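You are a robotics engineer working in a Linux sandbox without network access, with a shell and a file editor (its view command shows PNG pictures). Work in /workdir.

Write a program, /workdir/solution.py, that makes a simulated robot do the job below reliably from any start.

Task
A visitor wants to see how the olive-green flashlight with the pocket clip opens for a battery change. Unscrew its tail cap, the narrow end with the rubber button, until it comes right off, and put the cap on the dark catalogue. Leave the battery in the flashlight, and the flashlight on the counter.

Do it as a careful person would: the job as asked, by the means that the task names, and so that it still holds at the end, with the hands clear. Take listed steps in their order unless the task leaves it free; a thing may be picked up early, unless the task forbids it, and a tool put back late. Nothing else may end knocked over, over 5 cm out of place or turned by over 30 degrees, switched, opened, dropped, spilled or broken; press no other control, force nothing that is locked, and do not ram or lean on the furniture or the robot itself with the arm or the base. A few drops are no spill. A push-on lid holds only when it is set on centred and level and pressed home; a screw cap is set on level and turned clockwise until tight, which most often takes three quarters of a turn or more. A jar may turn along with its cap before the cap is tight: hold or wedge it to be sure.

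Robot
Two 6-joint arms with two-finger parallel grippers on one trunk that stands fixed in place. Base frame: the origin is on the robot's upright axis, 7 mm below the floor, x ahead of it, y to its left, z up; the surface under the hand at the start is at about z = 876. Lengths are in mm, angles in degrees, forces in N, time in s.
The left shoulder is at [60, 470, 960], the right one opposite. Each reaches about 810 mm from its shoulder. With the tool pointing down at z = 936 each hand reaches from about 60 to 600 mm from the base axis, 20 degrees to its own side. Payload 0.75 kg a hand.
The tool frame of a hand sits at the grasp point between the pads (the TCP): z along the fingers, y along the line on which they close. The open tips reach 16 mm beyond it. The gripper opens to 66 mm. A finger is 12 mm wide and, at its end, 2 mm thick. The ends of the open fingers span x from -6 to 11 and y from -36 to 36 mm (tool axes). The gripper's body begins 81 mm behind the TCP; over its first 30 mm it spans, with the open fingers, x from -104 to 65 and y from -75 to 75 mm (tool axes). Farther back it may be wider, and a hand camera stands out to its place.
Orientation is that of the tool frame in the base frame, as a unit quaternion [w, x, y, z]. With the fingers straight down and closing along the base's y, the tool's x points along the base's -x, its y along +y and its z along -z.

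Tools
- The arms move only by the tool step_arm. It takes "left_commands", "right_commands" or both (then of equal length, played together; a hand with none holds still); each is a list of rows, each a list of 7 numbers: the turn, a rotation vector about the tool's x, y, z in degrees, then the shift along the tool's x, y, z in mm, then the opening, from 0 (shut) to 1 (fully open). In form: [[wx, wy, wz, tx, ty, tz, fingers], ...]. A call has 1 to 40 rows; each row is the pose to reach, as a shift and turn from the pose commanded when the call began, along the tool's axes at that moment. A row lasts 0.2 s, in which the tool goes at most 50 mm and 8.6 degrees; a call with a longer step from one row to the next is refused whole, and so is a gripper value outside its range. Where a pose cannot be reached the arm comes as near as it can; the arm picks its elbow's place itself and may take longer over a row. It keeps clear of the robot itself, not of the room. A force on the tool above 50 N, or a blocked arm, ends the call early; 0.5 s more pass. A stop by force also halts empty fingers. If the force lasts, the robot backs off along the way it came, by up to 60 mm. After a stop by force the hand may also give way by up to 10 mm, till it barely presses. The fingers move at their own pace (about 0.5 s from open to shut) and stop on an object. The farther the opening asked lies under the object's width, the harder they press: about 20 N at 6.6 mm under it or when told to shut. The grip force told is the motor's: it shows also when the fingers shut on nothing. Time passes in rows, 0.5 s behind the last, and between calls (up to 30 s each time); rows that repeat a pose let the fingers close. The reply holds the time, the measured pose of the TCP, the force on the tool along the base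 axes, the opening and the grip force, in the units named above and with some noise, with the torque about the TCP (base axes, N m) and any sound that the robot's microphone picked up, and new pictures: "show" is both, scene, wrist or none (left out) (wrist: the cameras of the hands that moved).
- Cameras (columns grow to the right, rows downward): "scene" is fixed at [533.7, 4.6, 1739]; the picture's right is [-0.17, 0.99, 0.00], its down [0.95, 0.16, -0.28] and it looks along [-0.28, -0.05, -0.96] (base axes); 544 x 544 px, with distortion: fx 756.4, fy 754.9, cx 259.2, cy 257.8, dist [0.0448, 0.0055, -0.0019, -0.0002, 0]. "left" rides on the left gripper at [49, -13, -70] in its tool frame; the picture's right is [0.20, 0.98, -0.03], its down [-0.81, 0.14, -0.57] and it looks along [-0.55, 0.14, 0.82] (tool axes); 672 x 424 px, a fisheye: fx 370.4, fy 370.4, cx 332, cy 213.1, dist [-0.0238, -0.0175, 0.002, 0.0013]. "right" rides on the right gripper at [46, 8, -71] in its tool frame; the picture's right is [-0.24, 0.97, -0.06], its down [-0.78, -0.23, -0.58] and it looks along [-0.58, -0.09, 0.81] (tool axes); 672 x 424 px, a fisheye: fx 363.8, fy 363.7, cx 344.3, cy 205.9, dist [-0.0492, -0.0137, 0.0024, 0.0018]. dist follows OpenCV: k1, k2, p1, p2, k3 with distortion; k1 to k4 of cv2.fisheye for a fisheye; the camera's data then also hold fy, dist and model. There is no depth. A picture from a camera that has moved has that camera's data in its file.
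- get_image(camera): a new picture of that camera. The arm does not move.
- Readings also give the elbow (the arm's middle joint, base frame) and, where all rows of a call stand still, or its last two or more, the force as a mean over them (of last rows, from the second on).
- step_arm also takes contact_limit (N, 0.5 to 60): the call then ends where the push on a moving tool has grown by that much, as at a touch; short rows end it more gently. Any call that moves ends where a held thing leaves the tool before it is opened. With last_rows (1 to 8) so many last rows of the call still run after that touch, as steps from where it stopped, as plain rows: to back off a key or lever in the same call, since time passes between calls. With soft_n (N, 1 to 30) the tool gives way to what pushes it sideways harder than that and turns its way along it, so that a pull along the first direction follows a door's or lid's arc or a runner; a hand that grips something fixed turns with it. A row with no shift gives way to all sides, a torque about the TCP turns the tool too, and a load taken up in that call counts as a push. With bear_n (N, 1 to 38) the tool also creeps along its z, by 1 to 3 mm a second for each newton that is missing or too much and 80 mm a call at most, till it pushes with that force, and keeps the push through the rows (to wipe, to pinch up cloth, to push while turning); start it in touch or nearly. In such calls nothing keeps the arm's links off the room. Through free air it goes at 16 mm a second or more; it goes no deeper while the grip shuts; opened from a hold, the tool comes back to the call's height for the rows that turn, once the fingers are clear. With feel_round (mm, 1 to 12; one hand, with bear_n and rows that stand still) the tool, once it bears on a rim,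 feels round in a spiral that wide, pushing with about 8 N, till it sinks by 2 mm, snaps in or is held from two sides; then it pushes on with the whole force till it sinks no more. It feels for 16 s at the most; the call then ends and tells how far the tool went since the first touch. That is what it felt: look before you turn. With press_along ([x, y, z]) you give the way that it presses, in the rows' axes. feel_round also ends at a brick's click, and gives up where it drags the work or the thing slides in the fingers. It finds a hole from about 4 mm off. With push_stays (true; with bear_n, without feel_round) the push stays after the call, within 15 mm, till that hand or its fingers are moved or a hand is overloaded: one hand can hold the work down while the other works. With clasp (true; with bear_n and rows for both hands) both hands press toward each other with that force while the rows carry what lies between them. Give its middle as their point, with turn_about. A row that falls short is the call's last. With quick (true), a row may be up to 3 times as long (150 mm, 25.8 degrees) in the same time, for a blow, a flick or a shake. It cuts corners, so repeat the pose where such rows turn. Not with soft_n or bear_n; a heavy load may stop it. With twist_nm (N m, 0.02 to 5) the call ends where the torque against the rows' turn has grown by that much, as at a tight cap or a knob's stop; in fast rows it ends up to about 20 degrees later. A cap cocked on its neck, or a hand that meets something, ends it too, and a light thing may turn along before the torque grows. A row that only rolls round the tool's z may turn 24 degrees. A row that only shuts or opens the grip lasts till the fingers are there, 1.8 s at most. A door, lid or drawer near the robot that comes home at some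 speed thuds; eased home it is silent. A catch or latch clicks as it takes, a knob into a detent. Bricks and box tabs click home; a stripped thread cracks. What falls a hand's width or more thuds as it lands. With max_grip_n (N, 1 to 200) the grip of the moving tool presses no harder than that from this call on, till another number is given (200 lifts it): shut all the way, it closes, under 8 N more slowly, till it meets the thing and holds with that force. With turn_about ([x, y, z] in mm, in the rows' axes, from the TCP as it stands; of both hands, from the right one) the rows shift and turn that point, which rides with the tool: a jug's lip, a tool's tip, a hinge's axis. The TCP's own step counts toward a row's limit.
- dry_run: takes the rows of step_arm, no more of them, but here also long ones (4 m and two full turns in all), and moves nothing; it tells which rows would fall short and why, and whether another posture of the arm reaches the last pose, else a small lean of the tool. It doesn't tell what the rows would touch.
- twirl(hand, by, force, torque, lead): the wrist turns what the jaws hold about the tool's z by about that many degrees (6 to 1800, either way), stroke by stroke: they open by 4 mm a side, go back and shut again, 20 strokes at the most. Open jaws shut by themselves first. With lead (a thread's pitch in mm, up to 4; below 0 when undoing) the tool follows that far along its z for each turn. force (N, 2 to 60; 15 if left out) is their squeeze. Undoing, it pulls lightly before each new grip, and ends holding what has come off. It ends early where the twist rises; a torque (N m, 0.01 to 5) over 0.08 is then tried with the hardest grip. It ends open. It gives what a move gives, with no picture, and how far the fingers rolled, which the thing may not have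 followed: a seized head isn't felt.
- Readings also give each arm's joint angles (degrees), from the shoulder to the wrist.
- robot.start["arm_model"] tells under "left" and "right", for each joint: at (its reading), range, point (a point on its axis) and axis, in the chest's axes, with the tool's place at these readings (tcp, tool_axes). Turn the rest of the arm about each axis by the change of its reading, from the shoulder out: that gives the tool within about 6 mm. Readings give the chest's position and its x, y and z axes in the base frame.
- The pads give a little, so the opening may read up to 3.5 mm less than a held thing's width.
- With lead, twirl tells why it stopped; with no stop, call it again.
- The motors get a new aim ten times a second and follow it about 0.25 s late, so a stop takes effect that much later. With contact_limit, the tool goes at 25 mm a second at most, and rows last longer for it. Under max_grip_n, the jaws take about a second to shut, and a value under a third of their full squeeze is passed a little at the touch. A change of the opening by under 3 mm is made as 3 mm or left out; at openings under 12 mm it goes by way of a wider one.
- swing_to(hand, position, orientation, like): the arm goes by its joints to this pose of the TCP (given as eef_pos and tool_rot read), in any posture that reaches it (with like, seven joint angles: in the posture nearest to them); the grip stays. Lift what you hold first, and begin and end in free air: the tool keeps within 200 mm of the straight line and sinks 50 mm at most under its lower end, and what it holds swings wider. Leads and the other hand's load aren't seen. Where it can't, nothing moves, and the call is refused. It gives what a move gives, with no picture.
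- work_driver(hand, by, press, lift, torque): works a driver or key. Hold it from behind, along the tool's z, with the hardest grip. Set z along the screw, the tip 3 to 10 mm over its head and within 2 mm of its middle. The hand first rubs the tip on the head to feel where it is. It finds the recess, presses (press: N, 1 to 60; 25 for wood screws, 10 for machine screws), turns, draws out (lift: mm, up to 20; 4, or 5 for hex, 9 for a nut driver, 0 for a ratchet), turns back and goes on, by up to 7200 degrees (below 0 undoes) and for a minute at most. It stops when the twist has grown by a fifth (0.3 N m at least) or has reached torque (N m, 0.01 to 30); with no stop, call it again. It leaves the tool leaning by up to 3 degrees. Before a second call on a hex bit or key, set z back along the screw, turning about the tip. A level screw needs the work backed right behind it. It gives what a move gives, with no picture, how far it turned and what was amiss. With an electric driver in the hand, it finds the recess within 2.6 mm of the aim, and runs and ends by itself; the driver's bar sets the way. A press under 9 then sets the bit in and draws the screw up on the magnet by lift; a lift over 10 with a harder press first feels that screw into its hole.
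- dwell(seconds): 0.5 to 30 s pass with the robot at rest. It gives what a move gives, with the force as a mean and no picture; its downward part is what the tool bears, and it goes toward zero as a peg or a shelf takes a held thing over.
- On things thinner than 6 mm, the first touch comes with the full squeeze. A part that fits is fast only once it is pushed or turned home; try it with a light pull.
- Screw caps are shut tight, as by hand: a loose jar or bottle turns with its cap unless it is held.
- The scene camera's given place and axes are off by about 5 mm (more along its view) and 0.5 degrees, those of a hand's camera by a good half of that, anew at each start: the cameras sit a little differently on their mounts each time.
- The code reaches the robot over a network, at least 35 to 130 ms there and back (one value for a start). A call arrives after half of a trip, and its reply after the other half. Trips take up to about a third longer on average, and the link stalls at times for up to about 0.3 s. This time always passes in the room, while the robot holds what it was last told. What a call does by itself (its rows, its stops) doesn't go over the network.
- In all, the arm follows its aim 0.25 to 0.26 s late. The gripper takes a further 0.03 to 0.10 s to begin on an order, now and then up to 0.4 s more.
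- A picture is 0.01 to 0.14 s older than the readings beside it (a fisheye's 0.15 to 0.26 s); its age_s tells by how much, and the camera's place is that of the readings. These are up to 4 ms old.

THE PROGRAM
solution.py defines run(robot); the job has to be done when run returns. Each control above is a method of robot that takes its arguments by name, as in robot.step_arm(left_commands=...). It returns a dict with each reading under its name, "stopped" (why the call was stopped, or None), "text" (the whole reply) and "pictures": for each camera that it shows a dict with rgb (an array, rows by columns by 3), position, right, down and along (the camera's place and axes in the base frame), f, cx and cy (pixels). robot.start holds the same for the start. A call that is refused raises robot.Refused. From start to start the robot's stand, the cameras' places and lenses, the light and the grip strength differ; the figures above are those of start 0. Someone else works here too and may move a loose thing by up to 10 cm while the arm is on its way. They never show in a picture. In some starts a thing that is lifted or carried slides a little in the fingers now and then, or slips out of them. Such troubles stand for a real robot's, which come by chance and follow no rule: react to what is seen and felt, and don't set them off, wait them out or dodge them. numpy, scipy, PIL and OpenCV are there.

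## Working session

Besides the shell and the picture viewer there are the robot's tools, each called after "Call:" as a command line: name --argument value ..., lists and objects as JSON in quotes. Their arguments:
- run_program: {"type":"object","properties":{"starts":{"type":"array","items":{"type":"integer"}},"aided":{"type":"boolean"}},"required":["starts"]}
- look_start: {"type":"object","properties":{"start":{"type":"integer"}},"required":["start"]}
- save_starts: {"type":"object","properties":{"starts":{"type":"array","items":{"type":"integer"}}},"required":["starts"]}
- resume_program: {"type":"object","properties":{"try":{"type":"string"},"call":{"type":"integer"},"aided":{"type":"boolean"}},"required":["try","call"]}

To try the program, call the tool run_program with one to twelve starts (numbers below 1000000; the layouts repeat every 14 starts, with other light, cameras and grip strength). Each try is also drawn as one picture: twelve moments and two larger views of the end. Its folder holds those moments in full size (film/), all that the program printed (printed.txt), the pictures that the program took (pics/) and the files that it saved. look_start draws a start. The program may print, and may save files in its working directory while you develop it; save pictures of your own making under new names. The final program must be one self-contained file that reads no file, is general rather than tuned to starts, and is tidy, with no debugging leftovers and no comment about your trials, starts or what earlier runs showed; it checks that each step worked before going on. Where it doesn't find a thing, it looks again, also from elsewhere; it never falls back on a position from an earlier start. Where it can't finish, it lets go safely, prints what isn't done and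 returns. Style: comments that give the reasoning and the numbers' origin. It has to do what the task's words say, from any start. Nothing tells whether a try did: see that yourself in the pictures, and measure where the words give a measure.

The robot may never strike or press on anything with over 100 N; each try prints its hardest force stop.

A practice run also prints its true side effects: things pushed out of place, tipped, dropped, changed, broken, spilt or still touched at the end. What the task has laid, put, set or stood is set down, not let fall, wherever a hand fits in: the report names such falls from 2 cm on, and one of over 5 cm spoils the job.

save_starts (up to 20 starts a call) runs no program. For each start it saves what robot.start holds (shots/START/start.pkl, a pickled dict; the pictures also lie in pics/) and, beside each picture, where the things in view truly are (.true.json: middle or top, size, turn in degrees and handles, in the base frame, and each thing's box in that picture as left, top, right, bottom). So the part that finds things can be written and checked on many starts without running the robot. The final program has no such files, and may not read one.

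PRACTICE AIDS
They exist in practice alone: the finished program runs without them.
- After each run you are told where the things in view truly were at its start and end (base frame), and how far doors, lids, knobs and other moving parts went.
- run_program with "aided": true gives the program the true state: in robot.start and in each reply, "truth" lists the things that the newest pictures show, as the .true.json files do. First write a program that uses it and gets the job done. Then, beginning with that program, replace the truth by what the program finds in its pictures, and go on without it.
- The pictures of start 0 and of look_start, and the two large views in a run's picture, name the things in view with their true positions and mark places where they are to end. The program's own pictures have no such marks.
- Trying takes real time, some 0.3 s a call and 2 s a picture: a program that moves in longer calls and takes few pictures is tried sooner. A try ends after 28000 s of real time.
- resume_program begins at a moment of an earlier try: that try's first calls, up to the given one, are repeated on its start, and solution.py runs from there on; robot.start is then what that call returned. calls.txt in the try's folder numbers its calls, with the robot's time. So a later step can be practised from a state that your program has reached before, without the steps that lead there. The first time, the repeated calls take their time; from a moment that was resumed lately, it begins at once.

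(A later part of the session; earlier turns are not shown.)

```bash
cd /workdir && cat parts/30_arm.py parts/40_estimate.py
```

```text
# ---------------------------------------------------------------- the arms

# Link lengths, taken from the joints' places in robot.start["arm_model"].
UPPER_ARM, FOREARM, HAND = np.array([59.55, 0.0, 300.0]), 300.0, 199.7
FULL_OPENING = 66.0
AJAR = 44.0                         # leaves 6 mm a side round the head, 9 round the cap
EMPTY = 8.0                         # fingers that shut further than this hold nothing
# Waist, shoulder, elbow, forearm roll, wrist pitch, tool roll. Narrower than
# the true ranges, to keep off the mast, the straight elbow and the straight wrist.
LOWEST = np.array([-150, -60, 21, -168, 12, -170])
HIGHEST = np.array([85, 66, 135, 168, 123, 170])
# Friction leaves each joint behind its command: reading less command after a
# move down (first row) and up. These are first values; each move renews them.
USUAL_LAG = np.array([[0.15, 1.25, 0.6, 0.15, 0.45, 0.15],
                      [-0.15, -0.65, -0.35, -0.15, -0.1, -0.15]])


class Arm:
    """Kinematics and motion of one arm. Joints and poses are the true ones as
    far as known: the readings plus the offset that the pictures have shown."""

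    def __init__(self, robot, side):
        self.robot, self.side, self.camera = robot, side, Camera(robot, side)
        self.sign = 1 if side == "right" else -1
        self.shoulder = np.add(robot.start["arm_model"][side]["point"][1], robot.start["chest position"])
        self.other = None
        self.offset = np.zeros(6)
        self.travel = 0.0                   # degrees of posture change since the last picture
        self.opening, self.holds = 1.0, False
        self._read(robot.start)
        self._anchor()

    def links(self, q):
        """The elbow's place and the tool's pose at the joints q."""
        upper = rot_z(self.sign * q[..., 0]) @ rot_y(q[..., 1])
        fore = upper @ rot_y(q[..., 2])
        hand = fore @ rot_z(self.sign * q[..., 3]) @ rot_y(q[..., 4]) @ rot_z(self.sign * q[..., 5])
        elbow = self.shoulder + upper @ UPPER_ARM
        return elbow, Pose(elbow + FOREARM * fore[..., 2] + HAND * hand[..., 2], hand)

    def tool_at(self, q):
        return self.links(q)[1]

    def joints_for(self, tool):
        """Elbow up, wrist bent down. Beyond reach the elbow's angle goes on
        falling, so that such a pose shows as outside the limits."""
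        wrist = tool.backed(HAND).p - self.shoulder
        upper, crook = norm(UPPER_ARM), angle_between(UPPER_ARM, UP)
        cosine = (dot(wrist, wrist) - upper ** 2 - FOREARM ** 2) / (2 * upper * FOREARM)
        bend = np.arccos(np.clip(cosine, -1, 1))
        rise = np.degrees(np.arctan2(FOREARM * np.sin(bend), upper + FOREARM * np.cos(bend)))
        shoulder, elbow = angle_between(wrist, UP) - rise - crook, np.degrees(bend) + crook
        rest = (rot_z(bearing(wrist)) @ rot_y(shoulder + elbow)).swapaxes(-1, -2) @ tool.R
        return np.stack(np.broadcast_arrays(
            self.sign * bearing(wrist), shoulder, elbow - 100 * np.maximum(cosine - 1, 0),
            self.sign * bearing(rest[..., 2]), angle_between(rest[..., 2], UP),
            self.sign * bearing(rest[..., 2, :] * [-1, 1, 1])), -1)

    def leeway(self, q):
        """How far each joint is inside its limits."""
        q = q - self.offset
        room = np.minimum(q - LOWEST, HIGHEST - q)
        # Rolled half round, the bracket on the hand's back would meet the forearm.
        room[..., 4] = np.minimum(room[..., 4], HIGHEST[4] - 23 * ramp(np.abs(q[..., 5]), 90, 135) - q[..., 4])
        return room

    @property
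    def joints(self):
        return self.reading + self.offset

    @property
    def tool(self):
        return self.tool_at(self.joints)

    def _read(self, reply):
        # The tool's pose is told with more digits than the joints' angles.
        rot = Rotation.from_quat(np.roll(reply[self.side + "_tool_rot"], -1)).as_matrix()
        self.reading = self.joints_for(Pose(reply[self.side + "_eef_pos"], rot))
        self.width = reply[self.side + "_width"]

    def _anchor(self):
        """Rows count from the commanded pose, which isn't told and which a stop
        changes. A swing to where the tool already is makes it known again."""
        self.aim, self.lag = self.reading.copy(), USUAL_LAG.copy()
        here = self.tool_at(self.reading)
        try:
            self._read(self.robot.swing_to(
                hand=self.side, position=here.p.tolist(), like=np.insert(self.reading, 2, 0).tolist(),
                orientation=np.roll(Rotation.from_matrix(here.R).as_quat(), 1).tolist()))
        except self.robot.Refused:
            self.aim -= self.lag.mean(0)

    def _play(self, aims):
        """Commands these postures, a row each, and checks that the arm got there
        and that both hands still hold what they held."""
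        for first in range(0, len(aims), 40):
            part = aims[first:first + 40]
            steps = self.tool_at(self.aim).inverse() @ self.tool_at(part)
            rows = np.c_[turn_vector(steps.R), steps.p, np.full(len(part), self.opening)]
            try:
                reply = self.robot.step_arm(**{self.side + "_commands": rows.tolist()})
            except self.robot.Refused as refusal:
                raise Trouble(f"a move of the {self.side} arm was refused ({refusal})") from refusal
            self.travel += np.abs(part[-1] - self.aim)[:5].max()
            self.aim = part[-1]
            self._read(reply)
            self.other._read(reply)
            if reply["stopped"] or np.abs(self.reading - self.aim).max() > 8:
                self._anchor()
                raise Trouble(f"the {self.side} arm stopped ({reply['stopped'] or 'short of its aim'})")
            for arm in (self, self.other):
                if arm.holds and arm.width < EMPTY:
                    arm.holds = False
                    raise Trouble(f"the {arm.side} hand has lost what it held")

    def follow(self, path, speed, learn=True):
        """Moves along a list of close-set joint postures, by speed mm a row."""
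        path = np.r_[[self.joints], path]
        # Each joint is commanded ahead by its lag, so that all of them take up
        # their slack first and the tool stays on its line.
        lag, way, turned_at = self.reading - self.aim, np.zeros(6), path[0]
        aims = [self.aim]
        for before, q in zip(path, path[1:]):
            moves = (np.abs(q - turned_at) > 0.04) | ((q - turned_at) * way > 0)
            way = np.where(moves, np.sign(q - turned_at), way)
            turned_at = np.where(moves, q, turned_at)
            lag = np.select([way < 0, way > 0], self.lag, lag)
            aims += [before - self.offset - lag, q - self.offset - lag]
        aims = np.array(aims)
        tools = self.tool_at(aims)
        turns = norm(turn_vector(tools.R[:-1].swapaxes(1, 2) @ tools.R[1:]))
        # A row may turn 8.6 degrees; a running mean eases the start and the end.
        rows = np.max([norm(np.diff(tools.p, axis=0)) / speed, turns / 8,
                       np.abs(np.diff(aims, axis=0)).max(1) / 8], axis=0)
        clock = np.r_[0, np.cumsum(rows + 1e-9)]
        even = np.r_[0, np.linspace(0, clock[-1], int(clock[-1]) + 2), clock[-1], clock[-1]]
        times = np.convolve(even, np.ones(3) / 3, "valid")
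        self._play(np.array([np.interp(times, clock, joint) for joint in aims.T]).T)
        if learn:
            change = self.reading - self.aim - lag
            went = (self.joints - path[0]) * way
            # A joint that stuck shows only that its lag is larger than was thought.
            trust = np.select([went > max(0.1, 0.05 * np.abs(went).max()), change * way < 0], [0.7, 1.0])
            self.lag += np.array([way < 0, way > 0]) * trust * change

    def settle(self, q, within):
        """Corrects by the readings till the tool is within so many mm and degrees.
        The joints come to rest some 0.25 degrees off at random, so 1 mm is luck."""
        goal = self.tool_at(q)
        for tries in range(8):
            miss = self.tool.inverse() @ goal
            if max(norm(miss.p), norm(turn_vector(miss.R))) < within + 0.15 * tries:
                break
            self.follow([q], 15)

    def _line(self, goal):
        """Postures on the straight way to goal, as far as the arm can go, and whether it gets there."""
        path = self.joints_for(self.tool.toward(goal, np.linspace(0, 1, 25)))
        room = self.leeway(path).min(1)
        good = np.cumprod((room[1:] > min(-3, room[0] - 1)) & (np.abs(np.diff(path, axis=0)).max(1) < 30))
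        return path[:1 + good.sum()], good.all()

    def slide(self, goal, speed=10, learn=True):
        """Moves the tool straight to goal."""
        path, whole = self._line(goal)
        if not whole:
            raise Trouble(f"the {self.side} hand can't reach that far")
        self.follow(path, speed, learn)
        return path[-1]

    def retreat(self, by, speed=10):
        """Moves the tool straight by this much, or as far as it gets."""
        self.follow(self._line(self.tool.shifted(by))[0], speed)

    def reach(self, goal, speed=10, within=1.2):
        self.settle(self.slide(goal, speed), within)

    def creep(self, step):
        """Moves the command on by step, wherever the tool has got to."""
        self._play(np.linspace(self.aim, self.joints_for(self.tool_at(self.aim).shifted(step)), 3)[1:])

    def roll_to(self, angle):
        """Turns the hand about its own axis; rising angles are clockwise seen from the wrist."""
        self.follow(np.linspace(self.joints, np.r_[self.joints[:5], self.sign * angle], 9)[1:], 40, learn=False)

    def relax(self):
        """Takes away any push, so that the hand doesn't jump when it lets go."""
        self._play(np.linspace(self.aim, self.reading - self.lag.mean(0), 4)[1:])

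    def fingers(self, width):
        """Opens to width mm; 0 shuts with the full grip."""
        self.opening, self.holds = float(min(width / FULL_OPENING, 1)), False
        self._play(np.tile(self.aim, (3, 1)))
        self.holds = width == 0 and self.width > EMPTY


# ---------------------------------------------------------------- what is known

class View(Picture):
    """A new picture of a hand's camera, with the posture in which it was taken."""

    def __init__(self, arm):
        super().__init__(arm.camera)
        self.arm, self.reading = arm, arm.reading
        self.mount = arm.tool_at(arm.reading).inverse() @ self.pose


class Thing:
    """A round part. Its pose is kept in the frame of the hand that holds it,
    or in the base frame while no hand does."""

    def __init__(self, name, profile, slot):
        self.name, self.profile, self.slot = name, profile, slot
        self.holder, self.local = None, None
        self.fallen = False                 # it slipped out of a hand and hasn't been set down since
        self.lost = False                   # nor been seen since

    @property
    def pose(self):
        return self.holder.tool @ self.local if self.holder else self.local

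    @property
    def upright(self):
        return not self.lost and angle_between(self.pose.z, UP) < 30

    @property
    def settled(self):
        return bool(self.local and not self.holder and not self.fallen and self.upright)


class Estimate:
    """Kalman filter over all that the hands' cameras can tell: how far each
    joint's reading and each camera's mount are off, the flashlight's length, the
    poses of its two parts and where it stood. The readings alone miss by up to 25 mm."""

    LENGTH = 24

    def __init__(self, arms):
        self.slots = {arm: np.arange(12) + 12 * k for k, arm in enumerate(arms)}
        self.body = Thing("flashlight", WHOLE, np.arange(25, 30))
        self.cap = Thing("cap", CAP, np.arange(30, 35))
        self.home = Thing("flashlight's place", WHOLE, np.arange(35, 40))
        # Joint offsets that add up to the 2 to 6 degrees that the robot's data
        # name, the mount's 3 mm and 0.3 degrees, and a pocket light of 14 cm.
        per_arm = [1, 1, 1, 3, 1.5, 3] + [3] * 3 + [0.35] * 3
        self.P = np.diag(np.square(per_arm * 2 + [10] + [1] * 15)).astype(float)
        self.x = np.zeros(len(self.P))
        self.x[self.LENGTH] = 140
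        for arm in arms:
            arm.offset = np.zeros(6)

    @property
    def length(self):
        return self.x[self.LENGTH]

    def middle(self, thing):
        return middle_of(thing.profile, self.length)

    def centre(self, thing):
        return thing.pose.at(self.middle(thing))

    def _tool(self, arm, x):
        return arm.tool_at(arm.reading + x[self.slots[arm][:6]]) if arm else Pose()

    def _camera(self, view, x):
        offset, shift, tilt = np.split(x[self.slots[view.arm]], [6, 9])
        return view.arm.tool_at(view.reading + offset) @ view.mount @ Pose(shift, turn(tilt))

    def _pose(self, thing, x):
        return self._tool(thing.holder, x) @ displaced(thing.local, self.middle(thing), x[thing.slot])

    def _update(self, miss, noise, gate=np.inf):
        """Takes in that miss(x) should be zero, unless that is too unlikely."""
        effect, value = slopes(miss, self.x), miss(self.x)
        weight = np.linalg.inv(effect @ self.P @ effect.T + noise)
        if value @ weight @ value > gate:
            return False
        gain = self.P @ effect.T @ weight
        self.x = self.x - gain @ value
        self.P = self.P - gain @ effect @ self.P
        self.P = (self.P + self.P.T) / 2
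        for arm, slot in self.slots.items():
            arm.offset = self.x[slot[:6]]
        for thing in (self.body, self.cap, self.home):
            if thing.local:
                thing.local = displaced(thing.local, self.middle(thing), self.x[thing.slot])
            self.x[thing.slot] = 0
        return True

    def _age(self):
        """The links sag with the posture, so the offsets drift as an arm moves."""
        for arm, slot in self.slots.items():
            self.P[slot[:6], slot[:6]] += 0.2 ** 2 * arm.travel / 60
            arm.travel = 0.0

    def loosen(self, thing, shift, tilt):
        self.P[thing.slot, thing.slot] += np.square(np.r_[np.ones(3) * shift, tilt, tilt])

    def place(self, thing, local, shift, tilt, holder=None):
        """Starts afresh with the thing near this pose."""
        thing.holder, thing.local, thing.lost = holder, local, False
        self.P[thing.slot, :] = self.P[:, thing.slot] = 0
        self.loosen(thing, shift, tilt)

    def mark_home(self):
        """Copies the standing flashlight's state, so that what is learnt later corrects its place too."""
        self.home.local = self.body.local
        self.P[self.home.slot, :] = self.P[self.body.slot, :]
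        self.P[:, self.home.slot] = self.P[:, self.body.slot]

    def lose(self, thing, counter):
        """The thing has fallen; the search for it is to begin straight below."""
        below = np.r_[self.centre(thing)[:2], counter]
        thing.holder, thing.local = None, Pose(below - self.middle(thing))
        thing.fallen = thing.lost = True

    def hand_over(self, thing, holder):
        """From now on the thing moves with holder, or with None stays where it is."""
        self._age()
        local = self._tool(holder, self.x).inverse() @ thing.pose
        change = np.eye(len(self.x))
        change[thing.slot] = slopes(lambda x: displacement(
            local, self.middle(thing), self._tool(holder, x).inverse() @ self._pose(thing, x)), self.x)
        self.P = change @ self.P @ change.T
        thing.holder, thing.local = holder, local

    def gripped(self, arm, thing):
        """Shut pads bring the axis midway between them, and parallel to them."""
        height = dot(arm.tool.p - thing.pose.p, thing.pose.z)

        def miss(x):
            held = self._tool(arm, x).inverse() @ self._pose(thing, x)
            return np.array([held.at(UP * height)[1], np.degrees(held.z[1])])

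        self._update(miss, np.diag([0.8, 1.0]) ** 2, gate=16)

    def locate(self, view):
        """Gives the view its camera's true place, as far as that is known by now."""
        self._age()
        view.pose = self._camera(view, self.x)
        return view

    def _miss(self, thing, view, seen, length):
        """As a function of the state: how far the thing lies from seen, a pose that
        was fitted with this length. A longer one farther off would look the same."""
        middle = middle_of(thing.profile, length)

        def miss(x):
            near = self._camera(view, x).inverse() @ self._pose(thing, x)
            return displacement(seen, middle, view.pose @ Pose(near.p * length / x[self.LENGTH], near.R))

        return miss

    def take_in(self, thing, sighting, gate=26):
        # Right sightings pass this gate in 9999 of 10000 cases (chi-square of five).
        return self._update(self._miss(thing, sighting.picture, sighting.pose, sighting.length),
                            sighting.doubt, gate)

    def _play_of(self, thing):
        """Covariance of a slide by 1 mm and 1 degree, along the pads or the counter."""
        normal = np.array([0, 1, 0]) if thing.holder else UP
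        pivot = np.r_[0, 0, 0, normal @ thing.local.R[:, :2]]
        play = np.zeros_like(self.P)
        play[np.ix_(thing.slot, thing.slot)] = np.diag(np.r_[1 - normal, 0, 0] + 0.01) + np.outer(pivot, pivot)
        return play

    def look(self, thing, view):
        """Finds the thing near where it is thought to be, and learns from that.
        That it has slid is believed only if the outline then fits clearly better.
        A sheen can hide the paint, so one fit goes by the edges alone."""
        effect = slopes(self._miss(thing, self.locate(view), thing.pose, self.length), self.x)
        before, play, fits = self.P, self._play_of(thing), []
        for slide, by_colour, toll in ((0, True, 0), (0, False, 0.06), (4, True, 0.08), (12, True, 0.2)):
            doubt = effect @ (before + slide ** 2 * play) @ effect.T + np.eye(5)
            sighting = Sighting(view, thing.pose, doubt, self.length, thing.profile, by_colour)
            if sighting.sound(toll):
                fits.append((sighting.quality - toll, slide, sighting))
        if fits:
            _, allowed, sighting = max(fits, key=lambda fit: fit[0])
            # In the fingers a thing slides a little; on the counter it stays or is moved by centimetres.
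            for slide in (0, 1.5, 4, max(allowed, 4)) if thing.holder else (0, 30):
                self.P = before + slide ** 2 * play
                if self.take_in(thing, sighting, gate=15 if slide < 4 else 26):
                    return True
        self.P = before
        return False
```

```bash
cd /workdir && cat parts/50_plan.py
```

```text
# ---------------------------------------------------------------- planning

# Balls (x, y, z, radius; tool frame) round the open fingers and round the rest
# of the hand: rail, motor, camera and bracket, after the sizes in the robot's data.
FINGER_BALLS = np.array([[2, side * y, z, r] for side in (-1, 1)
                         for y, z, r in ((35, 6, 10), (40, -22, 15), (46, -55, 22))], float)
HAND_BALLS = np.array([[0, -48, -92, 30], [0, 48, -92, 30], [0, 0, -105, 40], [0, 0, -155, 38],
                       [52, 0, -88, 32], [-87, 0, -115, 36]], float)
FINGER_TIPS = np.array([[x, side * (AJAR / 2 + 2), 16] for x in (-6, 6) for side in (-1, 1)])
CAMERA = np.array([50.0, 0, -72])
GAZE = rot_y(-20) @ UP              # the camera sees this way past the fingers
STAND_OFF = 65                      # a grip is approached from this far along the fingers
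FAR_OFF = 105                       # or from here, while the hand's own place is still unsure
LEANS = np.arange(0, 71, 5)         # a hand that leans reaches farther
ALL_ROUND = np.arange(-180, 180, 7.5)
EASY = 6                            # a plan that costs more comes near a joint's limit
LIFT = 40                           # things rise and sink straight by this much
ROLL = 145                          # a stroke rolls the wrist from +ROLL to -ROLL
RAISED = np.array([0.0, -15, 50, 0, 90, 0])     # hand 40 cm over the shoulder, drawn in


def grip_pose(height, lean, azimuth):
    """The tool in a thing's frame: on its axis, leaning from it toward azimuth.
    The camera is on the lower side, where it sees the most of the thing."""
    return Pose(UP * height, rot_z(azimuth) @ rot_y(lean) @ np.diag([1.0, -1, -1]))


def moved_balls(pose, balls):
    centres = pose.at(balls[:, :3])
    return np.concatenate([centres, np.broadcast_to(balls[:, 3:], centres.shape[:-1] + (1,))], -1)


def ball_gaps(balls, others):
    """For each ball the gap to the nearest of the others."""
    a, b = balls[..., :3], others[..., :3]
    square = column(dot(a, a)) + dot(b, b)[..., None, :] - 2 * a @ b.swapaxes(-1, -2)
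    return (np.sqrt(np.abs(square)) - others[..., None, :, 3]).min(-1) - balls[..., 3]


def pinch(room, easy):
    """A cost that is 0 with easy room, 1 with none, and steep beyond."""
    return np.sum(np.maximum(1 - room / easy, 0) ** 2 + 30 * np.maximum(-room / easy, 0), axis=-1)


class Planner:
    """Chooses grips, postures and paths that keep clear of what is known to be there."""

    def __init__(self, estimate, counter, clearings, bottles):
        self.things = [thing for thing in (estimate.body, estimate.cap) if thing.local]
        self.length, self.counter, self.clearings = estimate.length, counter, clearings
        # Upright posts (place, radius, top): the robot's mast, and each bottle's
        # body and neck with 15 mm to spare.
        self.posts = [(np.array([-90, 0]), 70, 3000)] + [
            (place, radius * self.length + 15, counter + top * self.length + 15)
            for place in bottles for radius, top in ((0.24, 1.3), (0.12, 1.55))]

    def thing_balls(self, thing):
        low, high = thing.profile[0][0] * self.length + 10, thing.profile[-1][0] * self.length - 12
        balls = [[0, 0, height, 15] for height in np.linspace(low, high, 1 + int((high - low) / 20))]
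        return moved_balls(thing.local, np.array(balls))

    def balls(self, arm, q, loaded=True):
        """Balls round the forearm, the hand and what it holds."""
        loads = [self.thing_balls(thing) for thing in self.things if loaded and thing.holder is arm]
        fingers = FINGER_BALLS * ([1, 0.5, 1, 1] if loads else 1)
        elbow, tool = arm.links(q)
        balls = moved_balls(tool, np.concatenate([[[0, 0, -HAND, 42]] * 6, HAND_BALLS, fingers, *loads]))
        balls[..., :6, :3] += (elbow - tool.backed(HAND).p)[..., None, :] * column(np.linspace(0, 1, 6))
        return balls

    def others(self, arm):
        """The other arm, and the things that this one doesn't hold."""
        loose = [self.thing_balls(thing) for thing in self.things if not thing.holder]
        return np.concatenate([self.balls(arm.other, arm.other.joints), *loose])

    def gaps(self, balls, others):
        """For each ball the gap to the counter, the posts and the other balls."""
        z, radius = balls[..., 2], balls[..., 3]
        gaps = np.minimum(z - radius - self.counter, ball_gaps(balls, others))
        for place, width, top in self.posts:
            gaps = np.minimum(gaps, np.maximum(norm(balls[..., :2] - place) - width, z - top) - radius)
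        return gaps

    def elbow_room(self, arm, tool):
        """The gap to the other arm, as this one comes down to the pose tool."""
        q = arm.joints_for(tool.shifted(UP * column([0, LIFT, 2 * LIFT])))
        return ball_gaps(self.balls(arm, q), self.balls(arm.other, arm.other.joints)).min()

    def cost(self, arm, q, others, loaded=True):
        """How near a posture comes to the joints' limits and to things. A gap is easy
        from 40 mm on, which is what readings and sightings may be off together."""
        balls = self.balls(arm, q, loaded)
        # Mugs and glasses of up to 11 cm are hard to see, so they are taken to
        # stand everywhere but round the flashlight's place and on the catalogue.
        free = balls[..., 2] - self.counter - 110
        for place, radius in self.clearings:
            free = np.maximum(free, radius - norm(balls[..., :2] - place[:2]))
        return (pinch(arm.leeway(q), np.array([10, 10, 22, 20, 10, 12]))
                + pinch(self.gaps(balls, others), 40) + 0.1 * pinch(free - balls[..., 3], 30)
                # Near the waist's axis a small miss of the wrist swings the whole arm.
                + pinch(norm(balls[..., :1, :2] - arm.shoulder[:2]) - 100, 60))

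    def tipping(self, arm, tool):
        """A cost for not carrying the flashlight tail up, for its battery could slide out."""
        return sum((np.maximum(angle_between(tool.R @ thing.local.z, UP) - 20, 0) / 12) ** 2
                   for thing in self.things if thing.holder is arm and thing.profile is not CAP)

    def posture_near(self, arm, wanted):
        """The posture wanted, changed as far as is needed to keep clear of things."""
        others = self.others(arm)

        def cost(q):
            return 3 * self.cost(arm, q, others) + self.tipping(arm, arm.tool_at(q)) + (norm(q - wanted) / 15) ** 2

        return cheapest(cost, wanted, 20, [600] * 6)

    def route(self, arm, goal):
        """A path of joint postures to goal, by three stops."""
        start, others = arm.joints, self.others(arm)
        blend = np.array([np.interp(np.linspace(0, 4, 33), range(5), e) for e in np.eye(5)]).T
        straight = np.linspace(start, goal, 5)

        def path(detours):
            return blend @ straight + blend[:, 1:4] @ detours.reshape(-1, 3, 6)

        def cost(detours):
            q = path(detours)
            tool = arm.tool_at(q)
            toll = 1 + 3 * self.cost(arm, q, others) + self.tipping(arm, tool)
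            way = norm(np.diff(tool.p, axis=1)) + 2 * norm(np.diff(q, axis=1))
            return dot(way, toll[:, 1:] + toll[:, :-1])

        overhead = (RAISED - straight[1:4]) * [0, 1, 1, 0, 0, 0]
        guesses = np.outer([0, 0.3, 0.6, 1], overhead.ravel())
        best = path(cheapest(cost, guesses, 14, [150] * 12, narrowing=0.8))[0]
        gaps = self.gaps(self.balls(arm, best), others).min(1)
        if gaps.min() < min(0, gaps[0] - 3) or arm.leeway(best).min() < min(-1, arm.leeway(start).min()):
            raise Trouble(f"no clear way for the {arm.side} arm")
        return best[1:]

    def lookout(self, arm, point, distance):
        """A posture from which the hand's camera looks steeply down at point."""
        others = self.others(arm)
        # Shut fingers hide the picture's middle, and leave its upper corners free.
        gazes = turn(column([-22, 22] if arm.holds else [0]) * [1, 0, 0]) @ GAZE

        def cost(q):
            tool = arm.tool_at(q)
            sight = point - tool.at(CAMERA)
            aside = np.min([angle_between(sight, tool.R @ gaze) for gaze in gazes], axis=0)
            return ((aside / 8) ** 2 + ((norm(sight) - distance) / 40) ** 2
                    + ((angle_between(sight, -UP) - 35) / 25) ** 2 + (norm(q - arm.joints) / 200) ** 2
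                    + 3 * self.cost(arm, q, others))

        return cheapest(cost, arm.joints, np.array([40, 25, 25, 40, 30, 100]), [1200] * 8)

    def _best_grip(self, arm, pose, grips, cost, other_joints=RAISED):
        """The grip, and its cost, that leaves the most room to come from the stand-off and to lift."""
        others = self.balls(arm.other, other_joints, loaded=False)
        tool = pose @ grips
        postures = [arm.joints_for(each) for each in (tool, tool.backed(STAND_OFF), tool.shifted(UP * LIFT))]
        cost = cost + (postures[0][:, 5] / 150) ** 2 + sum(
            self.cost(arm, q, others, loaded=False) + (norm(q - postures[0]) / 90) ** 2 for q in postures)
        return grips.pick(np.argmin(cost)), cost.min()

    def grip(self, arm, pose, height):
        """A grip on a standing thing, as steep as is easy, and its cost."""
        lean, azimuth = (a.ravel() for a in np.meshgrid(LEANS, ALL_ROUND))
        return self._best_grip(arm, pose, grip_pose(height, lean, azimuth), (lean / 40) ** 2)

    def grip_like(self, arm, pose, grip):
        """The same grip on a thing in the other hand, turned about its axis no more than needed."""
        return self._best_grip(arm, pose, Pose(R=rot_z(ALL_ROUND)) @ grip, (ALL_ROUND / 60) ** 2, arm.other.joints)[0]

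    def low_grip(self, arm, pose, height, leans):
        """A grip on a low thing, drawn back so that the finger tips stay 4 mm above
        what it lies on, and its cost. The first of leans is liked best, and those
        from 90 degrees on least, since with them the hand can't stand the thing up."""
        lean, azimuth = (a.ravel() for a in np.meshgrid(leans, ALL_ROUND))
        tool = pose @ grip_pose(height, lean, azimuth)
        lowest = tool.at(FINGER_TIPS)[..., 2].min(1)
        ground = pose.at(UP * height)[2] - CAP[1][1] * self.length
        back = np.maximum(ground + 4 - lowest, 0) / np.maximum(-tool.z[:, 2], 0.1)
        # Drawn back by more than 12 mm, the tips hardly reach past the thing's axis.
        cost = ((lean - leans[0]) / 40) ** 2 + EASY * (lean >= 90) + (back / 7) ** 2 + 5 * np.maximum(back - 12, 0)
        return self._best_grip(arm, pose, pose.inverse() @ tool.backed(column(back)), cost)

    def landing(self, arm, foot, places, costs, tilts, spin_cost=0):
        """The tool pose that sets foot, a frame in the tool's, on one of the places, and its cost."""
        others = self.others(arm)
        which, spin, tilt = (a.ravel() for a in np.meshgrid(range(len(places)), np.arange(-180, 180, 10), tilts))
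        # A tilt toward the shoulder lengthens the reach. The fingers must still open sideways.
        hinge = unit(np.cross(places[which] - arm.shoulder, UP))
        tool = Pose(places[which], turn(hinge * column(tilt)) @ rot_z(spin)) @ foot.inverse()
        low, high = arm.joints_for(tool), arm.joints_for(tool.shifted(UP * LIFT))
        cost = (self.cost(arm, low, others, loaded=False) + self.cost(arm, high, others, loaded=False)
                + np.asarray(costs)[which] + (tilt / 10) ** 2 + (tool.R[:, 2, 1] / 0.1) ** 2
                + spin_cost * np.minimum((spin / 40) ** 2, 1) + (norm(high - arm.joints) / 250) ** 2)
        return tool.pick(np.argmin(cost)), cost.min()

    def meeting(self, worker, body, home):
        """Where the other hand is to take the flashlight by its head, so that the
        worker can turn the cap along its axis. Gives the flashlight's pose there,
        which is as near to home and as upright as is easy, and the other hand's grip."""
        helper = worker.other
        on_cap = grip_pose(self.length, 0, 0)

        def choice(x):
            pose = Pose(x[..., :3], turn(x[..., 3:5] @ np.eye(3)[:2]) @ rot_z(x[..., 5]))
            return pose, grip_pose(HEAD_GRIP * self.length, x[..., 6], x[..., 7])

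        def cost(x):
            pose, grip = choice(x)
            holding, coming = (helper.joints_for((pose @ grip).backed(back)) for back in (0, FAR_OFF))
            giving, leaving, turning, over = (worker.joints_for((pose @ each).backed(back))
                                              for each in (body.local.inverse(), on_cap) for back in (0, STAND_OFF))
            turning[:, 5], over[:, 5] = ROLL, -ROLL
            giver, taker = self.balls(worker, giving, False), self.balls(helper, holding, False)
            return (sum(self.cost(helper, q, giver, False) for q in (holding, coming))
                    + sum(self.cost(worker, q, taker, False) for q in (giving, leaving, turning, over))
                    + sum(pinch(q[:, 4:5] - LOWEST[4], 25) for q in (holding, coming, giving, turning))
                    + (norm(x[:, 3:5]) / 22) ** 2 + ((x[:, 6] - 85) / 12) ** 2
                    + norm(pose.p - home) / 250)

        guess = [320, 0, self.counter + 170, 0, 0, 0, 85, 0]
        spread = np.array([90, 110, 50, 12, 12, 150, 6, 150])
        return choice(cheapest(cost, guess, spread, [3000] + [700] * 13, narrowing=0.72))
```

```bash
cd /workdir && sed -n 1,330p parts/60_job.py
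```

```text
# ---------------------------------------------------------------- looking and handling

class Workplace:
    """The two arms, what is known of the counter, and ways to look at and handle things."""

    def __init__(self, robot):
        self.scene = Camera(robot, "scene")
        self.arms = left, right = Arm(robot, "left"), Arm(robot, "right")
        left.other, right.other = right, left
        self.estimate = Estimate(self.arms)
        self.overviews = []                 # pictures that show the surroundings
        self.catalogue = None               # its outline

    @property
    def length(self):
        return self.estimate.length

    @property
    def body(self):
        return self.estimate.body

    @property
    def cap(self):
        return self.estimate.cap

    @property
    def home(self):
        """Where the flashlight stood on the counter."""
        return self.estimate.home.pose.p

    def located(self, picture):
        return self.estimate.locate(picture) if isinstance(picture, View) else picture

    def planner(self, spare=0):
        """A planner for things as they are known now; spare raises the counter."""
        # Lids that are seen within a bottle's width of each other are one bottle's.
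        bottles = []
        for picture in self.overviews:
            for place in bottle_places(self.located(picture), self.home[2], self.length):
                same = [group for group in bottles if norm(np.mean(group, 0) - place) < 70]
                if same:
                    same[0].append(place)
                else:
                    bottles.append([place])
        clearings = [(self.home, 90)]
        if self.catalogue is not None:
            clearings.append((self.catalogue.mean(0), 110))
        return Planner(self.estimate, self.home[2] + spare, clearings,
                       [np.median(group, 0) for group in bottles])

    def go(self, arm, goal, spare=0):
        """Takes the arm round all that is in the way to a posture or a tool pose."""
        q = arm.joints_for(goal) if isinstance(goal, Pose) else goal
        arm.follow(self.planner(spare).route(arm, q), 30 if arm.holds else 40)

    def park(self, arm):
        """Raises the arm on its own side, out of the other one's way."""
        if np.abs(arm.joints - RAISED)[1:5].max() > 8:
            self.go(arm, np.r_[np.clip(arm.joints[0], -30, 20), RAISED[1:]])

    def sweep(self, arm, waists):
        """Pictures of the counter from high up, with the camera rolled to the top."""
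        views = []
        arm.follow(np.linspace(arm.joints, np.r_[arm.joints[0], RAISED[1:]], 20)[1:], 40)
        for waist in waists:
            arm.follow(np.linspace(arm.joints, np.r_[waist, RAISED[1:5], 160], 20)[1:], 40)
            views.append(View(arm))
        return views

    def view_of(self, arm, point, distance, spare=0):
        self.go(arm, self.planner(spare).lookout(arm, point, distance), spare)
        self.overviews.append(View(arm))
        return self.overviews[-1]

    def views_round(self, arms, point):
        """Views of a point and then of ever more of the counter round it, taken as needed."""
        for distance in (240, 380):
            for arm in arms:
                yield self.view_of(arm, point, distance)
                if arm.other in arms:
                    self.park(arm)
        for aside in rot_z([0, 90, 180, 270]) @ [170, 0, 0]:
            yield self.view_of(arms[0], point + aside, 300)

    def notice(self, thing, view, unsure=8):
        """Finds a thing that no hand holds: where it was, or else anywhere in the view."""
        if not thing.lost and self.estimate.look(thing, view):
            return True
        levels = self.home[2] + 4 + np.linspace(-unsure, unsure, 5)
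        found = [each for lying in (False, True)
                 for each in spot(self.located(view), self.length, thing.profile, levels, lying)]
        if thing is self.cap:
            # Any short piece of the flashlight looks much like the cap, so the
            # line of sight has to pass its axis by more than the head's radius.
            axis = self.body.pose.at(column(np.linspace(0, RIM * self.length, 12)) * UP) - view.pose.p
            found = [each for each in found
                     if each.support > 0.5 and norm(across(axis, unit(each.centre - view.pose.p))).min() > 20]
        if not found:
            return False
        # Of two that fit alike, the one nearer to where the thing was is taken.
        best = max(found, key=lambda each: each.quality - norm(each.centre - self.estimate.centre(thing)) / 1500)
        self.estimate.place(thing, best.pose, [30, 30, unsure], 5)
        return self.estimate.take_in(thing, best)

    def search(self, thing, arm):
        """Looks for a thing from ever other places, with each hand that is free."""
        free = [each for each in (arm, arm.other) if not each.holds]
        if not any(self.notice(thing, view) for view in self.views_round(free, self.estimate.centre(thing))):
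            raise Trouble(f"the {thing.name} is nowhere to be seen")

    def look(self, arm, thing):
        return self.estimate.look(thing, View(arm))

    def trace_catalogue(self, camera, since=0):
        """Its outline by the overviews from this one on; the camera's own and newest go first."""
        pictures = sorted(self.overviews[since:][::-1], key=lambda picture: picture.camera is not camera)
        return catalogue_outline(map(self.located, pictures), np.r_[self.home[:2], self.catalogue_top()],
                                 self.length, self.catalogue)

    def find_catalogue(self, arms):
        """Looks till a new view shows some of the catalogue, and all views together most of it."""
        since, found = len(self.overviews), False
        near = self.home if self.catalogue is None else np.r_[self.catalogue.mean(0), self.home[2]]
        for view in self.views_round(arms, near):
            if self.trace_catalogue(view.camera, since) is not None:
                found, self.catalogue = True, self.trace_catalogue(view.camera)
                if cover_share(self.catalogue, self.length) > MOST:
                    break
        if not found:
            raise Trouble("the dark catalogue was not found")

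    def catalogue_top(self):
        return self.home[2] + CATALOGUE_THICKNESS * self.length

    def look_rolled(self, arm, thing, rolls):
        """Looks with the hand rolled by each of these angles that it has room for."""
        here, planner, seen = arm.joints, self.planner(), False
        for roll in rolls:
            swept = np.linspace(here, here + [0, 0, 0, 0, 0, arm.sign * roll], 8)
            if arm.leeway(swept).min() > 0 and planner.gaps(planner.balls(arm, swept), planner.others(arm)).min() > 10:
                arm.follow(swept[-1:], 40, learn=False)
                seen |= self.look(arm, thing)
        arm.roll_to(arm.sign * here[5])
        return seen

    def close_in(self, arm, thing, grip, rolls=(), backs=(STAND_OFF, 28), within=1.2):
        """Brings the open fingers round the thing, steering by pictures from so many mm
        back. Views with the hand rolled tell how the camera sits against the fingers."""
        def steer(back, within):
            nonlocal seen
            if thing.holder:
                seen = self.look(arm, thing) or seen or self.look_rolled(arm, thing, (-70, 70))
            else:
                # Someone may move a loose thing at any time, so only the newest view counts.
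                seen = self.look(arm, thing)
            if not seen:
                raise Trouble(f"the {thing.name} is not where it was")
            arm.reach((thing.pose @ grip).backed(back), within=within)

        seen = False
        self.go(arm, (thing.pose @ grip).backed(backs[0]))
        if not thing.holder:
            steer(backs[0], 5)
        if rolls:
            seen = self.look_rolled(arm, thing, rolls)
        for back in backs[1:]:
            steer(back, 3)
        steer(0, within)

    def shut_on(self, arm, thing):
        """The parts are 0.15 to 0.21 lengths wide; the pads give by up to 3.5 mm."""
        arm.fingers(0)
        if not 0.122 * self.length < arm.width < 0.26 * self.length:
            raise Trouble(f"the {arm.side} hand shut to {arm.width:.0f} mm, which doesn't fit the {thing.name}")
        self.estimate.loosen(thing, 1, 1)
        self.estimate.gripped(arm, thing)

    def let_go(self, arm):
        arm.relax()
        arm.fingers(max(AJAR, arm.opening * FULL_OPENING))
        arm.retreat(-arm.tool.z * STAND_OFF, 15)
        arm.fingers(FULL_OPENING)

    def set_down(self, thing, tool):
        """Lowers in small steps till the hand no longer follows them, lets go,
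        and sees where the thing has come to rest."""
        arm = thing.holder
        arm.reach(tool.shifted(UP * 24), within=2.5)
        arm.slide(tool.shifted(UP * 12), 5)
        heights = [np.inf, np.inf, arm.tool.p[2]]
        while heights[-1] > tool.p[2] - 25:
            arm.creep(UP * -2.5)
            heights.append(arm.tool.p[2])
            # 5 mm of lost way is a push of about 10 N with these soft joints.
            if heights[-4] - heights[-1] < 2.5:
                break
        else:
            arm.retreat(UP * STAND_OFF)
            raise Trouble(f"the {thing.name} met nothing to stand on")
        self.estimate.hand_over(thing, None)
        self.estimate.loosen(thing, 2, 3)
        thing.fallen = False
        self.let_go(arm)
        if not self.look(arm, thing):
            self.search(thing, arm)


# ---------------------------------------------------------------- the job

class Job(Workplace):
    """The steps. The worker is the hand that fetches the flashlight, turns the cap
    and puts both down; the other one holds the flashlight meanwhile."""

    def __init__(self, robot):
        super().__init__(robot)
        self.worker = None
        self.offering = None                # the posture in which the other arm holds the flashlight
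        self.cap_stance = np.eye(3)         # the cap's way up, in its own frame
        self.handled = False                # a hand has had the flashlight
        self.upset = False                  # the last step ended in a mishap
        self.checked = False                # both parts were seen after they were last handled
        self.battery_seen = False

    # ------------------------------------------------------------ choices

    def turning_grip(self):
        """The finger tips, 16 mm long, end 3.5 mm short of the cap's rim."""
        return grip_pose(RIM * self.length + 19.5, 0, 0)

    def fetching_grip(self, arm):
        """A fallen flashlight can be stood again only by a hand that leans toward its tail.
        While the cap is on any lean will do, for the flashlight changes hands before that."""
        if self.body.upright:
            return self.planner().grip(arm, self.body.pose, TUBE_GRIP * self.length)
        leans = np.r_[75, 30:75 if self.cap.local else 140:5]
        return self.planner().low_grip(arm, self.body.pose, 0.65 * self.length, leans)

    def cap_foot(self):
        """The cap is as wide as it is high, so its middle is as high whichever way it rests."""
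        return Pose(self.estimate.middle(self.cap), self.cap_stance).backed((1 - RIM) / 2 * self.length)

    def cap_places(self):
        """Places well inside the catalogue's outline, and a cost for being near its edge."""
        low, high = self.catalogue.min(0), self.catalogue.max(0)
        grid = np.mgrid[low[0]:high[0]:14, low[1]:high[1]:14].reshape(2, -1).T
        depth = depth_in(self.catalogue, grid)
        keep = depth >= min(32, depth.max())
        return np.c_[grid[keep], np.full(keep.sum(), self.catalogue_top())], ((depth.max() - depth[keep]) / 30) ** 2

    def cap_landing(self, arm, local):
        """From a tilt of 24 degrees the squat cap still rocks onto its rim."""
        return self.planner().landing(arm, local @ self.cap_foot(), *self.cap_places(), np.arange(-24, 25, 6))

    def laying_grip(self):
        """A leaning grip on the cap, by which the worker reaches the catalogue's middle."""
        places, costs = self.cap_places()
        there = Pose(places[np.argmin(costs)]) @ self.cap_foot().inverse()
        return self.planner().grip(self.worker, there, RIM * self.length + 18)[0]

    def worker_for(self, grip):
        """The hand that best reaches both the flashlight and the catalogue."""
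        def cost(arm):
            lay = 0 if self.catalogue is None else self.cap_landing(arm, self.turning_grip().inverse())[1]
            return grip(arm)[1] + min(lay, 15)

        return min(self.arms, key=cost)

    # ------------------------------------------------------------ steps

    def survey(self):
        """Finds the standing flashlight: first ahead and where the arms point, then all round."""
        for all_round in (False, True):
            self.overviews = []
            for arm in self.arms:
                waists = np.arange(70, -141, -30) if all_round else np.arange(55, min(-36, arm.joints[0] - 30), -30)
                self.overviews += self.sweep(arm, waists[::-1])
            self.overviews.append(Picture(self.scene))
            # Any counter height is tried at which these arms could work.
            found = [sighting for picture in self.overviews
                     for sighting in spot(picture, self.length, WHOLE, np.arange(780, 1081, 20))
                     if min(norm(sighting.pose.p - arm.shoulder) for arm in self.arms) < 850]

            def votes(one):
                return one.support + sum((each.support * each.cover) ** 2 for each in found
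                                         if norm(each.pose.p - one.pose.p) < 130) * 5

            if any(self.confirm(sighting, found) for sighting in sorted(found, key=votes, reverse=True)[:3]):
                return
        raise Trouble("the olive flashlight was not found")

    def confirm(self, sighting, found):
        """Takes a closer look at a sighting. The counter's height is at first
        as unsure as the flashlight's size, so the arm keeps farther off."""
        self.estimate = Estimate(self.arms)
        self.estimate.place(self.body, Pose(sighting.pose.p), 50, 0.1)
        for each in sorted(found, key=lambda each: -each.support):
            if isinstance(each.picture, View) and each.support > 0.6:
                self.estimate.take_in(self.body, each)
        self.estimate.mark_home()
        self.catalogue = self.trace_catalogue(sighting.picture.camera)
        arm = self.worker_for(self.fetching_grip)
        if self.notice(self.body, self.view_of(arm, self.estimate.centre(self.body), 330, spare=50), unsure=40):
            self.worker = arm
            self.estimate.mark_home()
        return self.worker is not None

    def note_home(self):
        """Till the robot takes the flashlight, its place is wherever it has been stood."""
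        if self.body.upright and not self.handled:
            self.estimate.mark_home()

    def fetch(self):
        """Picks up the flashlight, once it is known which hand reaches the catalogue too."""
        body = self.body
        self.checked = False
        if cover_share(self.catalogue, self.length) < MOST / 2:
            self.find_catalogue([self.worker])
        for _ in range(2):
            looker = self.worker
            self.search(body, looker)
            self.note_home()
            self.worker = self.worker_for(self.fetching_grip)
            self.park(self.worker.other)
            if self.worker is looker:
                break
        self.pick_up(self.worker, body, self.fetching_grip(self.worker)[0])
        # After a slide of 18 mm the pads have nothing but the cap or the neck.
        if body.upright and body.local.inverse().p[2] > TUBE_GRIP * self.length + 18:
            self.stand()
            raise Trouble("the flashlight slid too far in the fingers to be carried")
```

```bash
cd /workdir && sed -n 331,610p parts/60_job.py; cat dev/replay.py dev/sub.py dev/build.sh
```

```text
        # By now the hand's camera is known well, and with it what its pictures show.
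        if (outline := self.trace_catalogue(self.worker.camera)) is not None:
            self.catalogue = outline

    def pick_up(self, arm, thing, grip):
        """Close to the counter the fingers are only ajar, so that a slight tilt doesn't ground one."""
        arm.fingers(FULL_OPENING if thing is self.body and thing.upright else AJAR)
        self.close_in(arm, thing, grip, rolls=(-60, 60))
        self.note_home()
        self.handled = True
        self.shut_on(arm, thing)
        self.estimate.hand_over(thing, arm)
        arm.retreat(UP * LIFT)
        self.look(arm, thing)

    def pass_on(self):
        """Gives the flashlight to the other hand, at a place that both reach."""
        worker, helper, body = self.worker, self.worker.other, self.body
        pose, grip = self.planner().meeting(worker, body, self.home)
        self.park(helper)
        self.go(worker, pose @ body.local.inverse())
        self.look(worker, body)
        self.close_in(helper, body, grip, rolls=(-80, 80), backs=(FAR_OFF, STAND_OFF, 28), within=2.5)
        self.change_hands(helper)

    def change_hands(self, taker):
        """The giver lets go only when the taker's opening shows that it has the flashlight."""
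        self.shut_on(taker, self.body)
        self.estimate.hand_over(self.body, taker)
        self.let_go(taker.other)
        self.estimate.loosen(self.body, 1, 1)
        self.look(taker.other, self.body)

    def cap_gives(self):
        """Pulls by 9 mm. A free cap follows; one on its thread follows by under 1 mm."""
        worker, start = self.worker, self.worker.tool

        def height():
            return self.body.pose.inverse().at(worker.tool.p)[2]

        before = height()
        worker.slide(start.shifted(9 * self.body.pose.z), 5, learn=False)
        return height() - before > 4

    def unscrew(self):
        """Turns the cap counter-clockwise till it is free, and lifts it off the battery."""
        worker, body, cap = self.worker, self.body, self.cap
        self.offering = worker.other.joints
        grip = self.turning_grip()
        grip = grip.rolled(ROLL - worker.sign * worker.joints_for(body.pose @ grip)[5])
        self.close_in(worker, body, grip, rolls=(-240, -120))
        # Nine strokes make seven turns, more than any thread of this length has.
        for _ in range(9):
            self.shut_on(worker, body)
            in_hand = worker.tool.inverse() @ body.pose
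            worker.roll_to(-ROLL)
            seated = worker.tool
            if self.cap_gives():
                break
            worker.slide(seated, 5, learn=False)
            worker.relax()
            worker.fingers(AJAR)
            worker.roll_to(ROLL)
            self.look(worker, body)
            worker.reach(body.pose @ grip)
        else:
            raise Trouble("the cap is still on after seven turns")
        if self.cap_landing(worker, in_hand)[1] > EASY:
            # Pointing down, the hand doesn't reach the catalogue. So the loose cap
            # rests over the battery while the hand takes it anew, at a slant.
            worker.slide(seated, 5, learn=False)
            self.let_go(worker)
            self.close_in(worker, body, self.planner().grip_like(worker, body.pose, self.laying_grip()))
            self.shut_on(worker, body)
            in_hand = worker.tool.inverse() @ body.pose
            if not self.cap_gives():
                raise Trouble("the cap has caught on its thread again")
        body.profile = OPEN
        self.estimate.place(cap, in_hand, 1.5, 2, holder=worker)
        # Slowly at first, for the battery reaches 12 mm into the cap.
        worker.retreat(body.pose.z * 18, 5)
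        worker.retreat(body.pose.z * 38)
        self.look(worker, body)

    def lay_cap(self):
        """Sets the cap on the catalogue. If the other arm is in the way, its waist
        first turns out by 35 degrees, which takes its hand 30 cm aside."""
        cap, arm = self.cap, self.cap.holder
        if arm.other.holds and self.planner().elbow_room(arm, self.cap_landing(arm, cap.local)[0]) < 50:
            self.go(arm.other, self.planner().posture_near(arm.other, self.offering - [35, 0, 0, 0, 0, 0]))
        # If the cover doesn't show under the hand, the catalogue is sought anew.
        # If it then still doesn't show, that is put down to glare on its gloss.
        for _ in range(2):
            self.find_catalogue([arm])
            self.estimate.look(cap, self.overviews[-1])
            tool = self.cap_landing(arm, cap.local)[0]
            there = tool @ cap.local
            self.go(arm, tool.shifted(UP * LIFT))
            view = View(arm)
            self.estimate.look(cap, view)
            if cover_round(view, (there @ self.cap_foot()).p):
                break
        self.set_down(cap, there @ cap.local.inverse())

    def take_back(self):
        """The grip is one with which the worker can stand the flashlight as it stood."""
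        worker, helper, body = self.worker, self.worker.other, self.body
        if self.offering is not None and norm(helper.joints - self.offering) > 10:
            self.park(worker)
            self.go(helper, self.offering)
        grip = self.planner().grip(worker, Pose(self.home), TUBE_GRIP * self.length)[0]
        self.close_in(worker, body, self.planner().grip_like(worker, body.pose, grip))
        self.change_hands(worker)
        self.look(worker, body)

    def counter_places(self):
        """Places on the bare counter within 4 cm of the flashlight's, and their costs."""
        aside = np.r_[[[0, 0, 0]], *(rot_z(np.arange(0, 360, 30)) @ [radius, 0, 0] for radius in (20, 38))]
        places = self.home + aside
        room = -depth_in(self.catalogue, places) - 18
        if self.cap.local and not self.cap.holder:
            room = np.minimum(room, norm((places - self.estimate.centre(self.cap))[:, :2]) - 30)
        return places, norm(aside) / 10 + 10 * pinch(column(room), 15)

    def stand(self):
        """Stands the flashlight in its place, turned as it was. Only a grip that can't stand it lays it down."""
        body, arm = self.body, self.body.holder
        self.park(arm.other)
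        tool = self.planner().landing(arm, body.local, *self.counter_places(), (0, -90, 90), spin_cost=EASY)[0]
        there = tool @ body.local
        self.go(arm, tool.shifted(UP * LIFT))
        self.look(arm, body)
        self.set_down(body, there @ body.local.inverse())

    def check(self):
        """Looks at both parts from above, and at the battery and the catalogue."""
        worker, since = self.worker, len(self.overviews)
        self.search(self.body, worker)
        self.battery_seen = battery_shows(self.located(self.overviews[-1]), self.body.pose, self.length)
        self.search(self.cap, worker)
        # More views are taken while glare leaves in doubt what the cap stands on.
        centre = self.estimate.centre(self.cap)
        for _ in itertools.chain([None], self.views_round([worker], centre)):
            seen = self.trace_catalogue(worker.camera, since)
            if depth_in(seen, [centre])[0] > CAP_MARGIN or cover_share(seen, self.length) > MOST:
                self.catalogue = self.trace_catalogue(worker.camera)
                break
        self.checked = True

    def body_is_back(self):
        """The task lets nothing end more than 5 cm out of place."""
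        return self.body.settled and norm((self.body.pose.p - self.home)[:2]) < 50

    def cap_is_laid(self):
        return self.cap.settled and depth_in(self.catalogue, [self.estimate.centre(self.cap)])[0] > CAP_MARGIN

    def fetch_cap(self):
        """Picks up a cap that has fallen, has tipped over or is not on the catalogue."""
        cap = self.cap

        def grip(arm):
            return self.planner().low_grip(arm, cap.pose, self.estimate.middle(cap)[2],
                                           LEANS if cap.upright else np.r_[65, 50:151:5])

        self.checked = False
        arm = self.worker_for(grip)
        self.park(arm.other)
        self.search(cap, arm)
        chosen = grip(arm)[0]
        # Only a hand that comes from the button's side can stand the cap on its rim again.
        self.cap_stance = np.eye(3) if angle_between(chosen.z, -UP) < 88 else cap.pose.R.T
        self.pick_up(arm, cap, chosen)

    def withdraw(self):
        for arm in self.arms:
            if self.worker and not arm.holds:
                self.park(arm)

    def recover(self):
        """After a mishap: notes what the hands still hold, and frees the rest."""
        body, cap = self.body, self.cap
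        for arm in self.arms:
            arm.fingers(arm.opening * FULL_OPENING)
        slid_off = cap.holder and not cap.holder.holds and norm(cap.pose.p - body.pose.p) < 40
        for thing in (cap, body):
            if thing.holder and not thing.holder.holds:
                other = thing.holder.other
                if thing is body and other.holds and other is not cap.holder:
                    self.estimate.hand_over(body, other)
                else:
                    self.estimate.lose(thing, self.home[2])
        for arm in self.arms:
            near = any(thing.local and norm(self.estimate.centre(thing) - arm.tool.p) < 110 for thing in (body, cap))
            if arm not in (body.holder, cap.holder) and (near or arm.opening < 1):
                self.let_go(arm)
        # Fingers that lost the cap right at the flashlight may have slid off it, with the cap still on.
        if slid_off and not battery_shows(self.located(View(self.worker)), body.pose, self.length):
            cap.local, body.profile = None, WHOLE

    # ------------------------------------------------------------ their order

    def next_step(self):
        """What is to be done next follows from where the parts are, also after a mishap."""
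        body, cap = self.body, self.cap
        if not self.worker:
            return self.survey
        if not cap.local:
            return {None: self.fetch, self.worker: self.pass_on}.get(body.holder, self.unscrew)
        if cap.holder:
            return self.lay_cap
        if body.holder:
            return self.stand if body.holder is self.worker else self.take_back
        if not self.checked:
            return self.check
        if not self.body_is_back():
            return self.fetch
        return None if self.cap_is_laid() else self.fetch_cap

    def next_way_out(self):
        """The steps that empty the hands when the job can't be finished."""
        if self.cap.holder:
            return self.put_cap_aside
        if self.body.holder:
            return self.stand if self.body.holder is self.worker else self.take_back
        return None

    def put_cap_aside(self):
        """Sets the cap on the free counter round the flashlight's place."""
        arm = self.cap.holder
        places = self.home + rot_z(np.arange(0, 360, 30)) @ [55, 0, 0]
        tool = self.planner().landing(arm, self.cap.local @ self.cap_foot(), places, np.zeros(12), (0, 15, 30, 45))[0]
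        self.go(arm, tool.shifted(UP * LIFT))
        self.set_down(self.cap, tool)

    def work(self, next_step, most):
        """Does step after step, so many at the most, and tells whether none is left.
        It carries on after a mishap, unless that is the fifth in a row."""
        mishaps = 0
        for _ in range(most):
            try:
                if self.upset:
                    self.recover()
                    self.upset = False
                step = next_step()
                if not step:
                    self.withdraw()
                    return True
                step()
                mishaps = 0
            except Trouble as trouble:
                print(f"Mishap: {trouble}.")
                self.upset, mishaps = True, mishaps + 1
                if mishaps == 5:
                    break
        return False

    def left_undone(self):
        if not self.worker:
            return ["the flashlight was not found"]
        faults = {"the cap is still on": not self.cap.local,
                  "the cap does not stand on the catalogue": not self.cap_is_laid(),
                  "the flashlight does not stand in its place": not self.body_is_back(),
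                  "the battery was not seen in the flashlight": self.checked and not self.battery_seen,
                  "a hand found no safe place to let go": any(arm.holds for arm in self.arms)}
        return [fault for fault, holds in faults.items() if holds]


def run(robot):
    job = Job(robot)
    # The job takes nine steps when nothing goes wrong, and emptying the hands four.
    if not job.work(job.next_step, most=24):
        job.work(job.next_way_out, most=7)
    undone = job.left_undone()
    print("Not done: " + "; ".join(undone) + "." if undone else "Done.")
exec(open('/workdir/dev/v.py').read())
class Canned(Camera):
    def __init__(s,data,casts=None): s.data=data;s.casts=[] if casts is None else [np.median(casts,0)]*5
    def shoot(s): return s.data
def sights(run):
    L=pickle.load(open(run+'/log.pkl','rb'));S=pickle.load(open(run+'/sights.pkl','rb'))
    for i,s in enumerate(S):
        (cam,c),=L[s[0]][1]['pictures'].items();m=s[4]
        def pic(c=c,m=m):
            p=Picture(Canned(c,m['casts']));p.pose=Pose(*m['cam']);p.rgb=c['rgb'];return p
        yield i,pic,m,s
def sub(f,a,b):
    f='/workdir/'+f
    s=open(f).read(); assert s.count(a)==1,(f,a,s.count(a)); open(f,'w').write(s.replace(a,b))
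def between(f,a,b,new):
    "replace from marker a up to (not including) marker b"
    f='/workdir/'+f
    s=open(f).read(); assert s.count(a)==1,(f,a,s.count(a)); i=s.index(a); k=s.index(b,i+1) if b else len(s); open(f,'w').write(s[:i]+new+s[k:])
#!/bin/bash
cd /workdir; cat parts/*.py dev/debug.py > solution.py; python3 -c "import ast;ast.parse(open('solution.py').read());print('built')"
```

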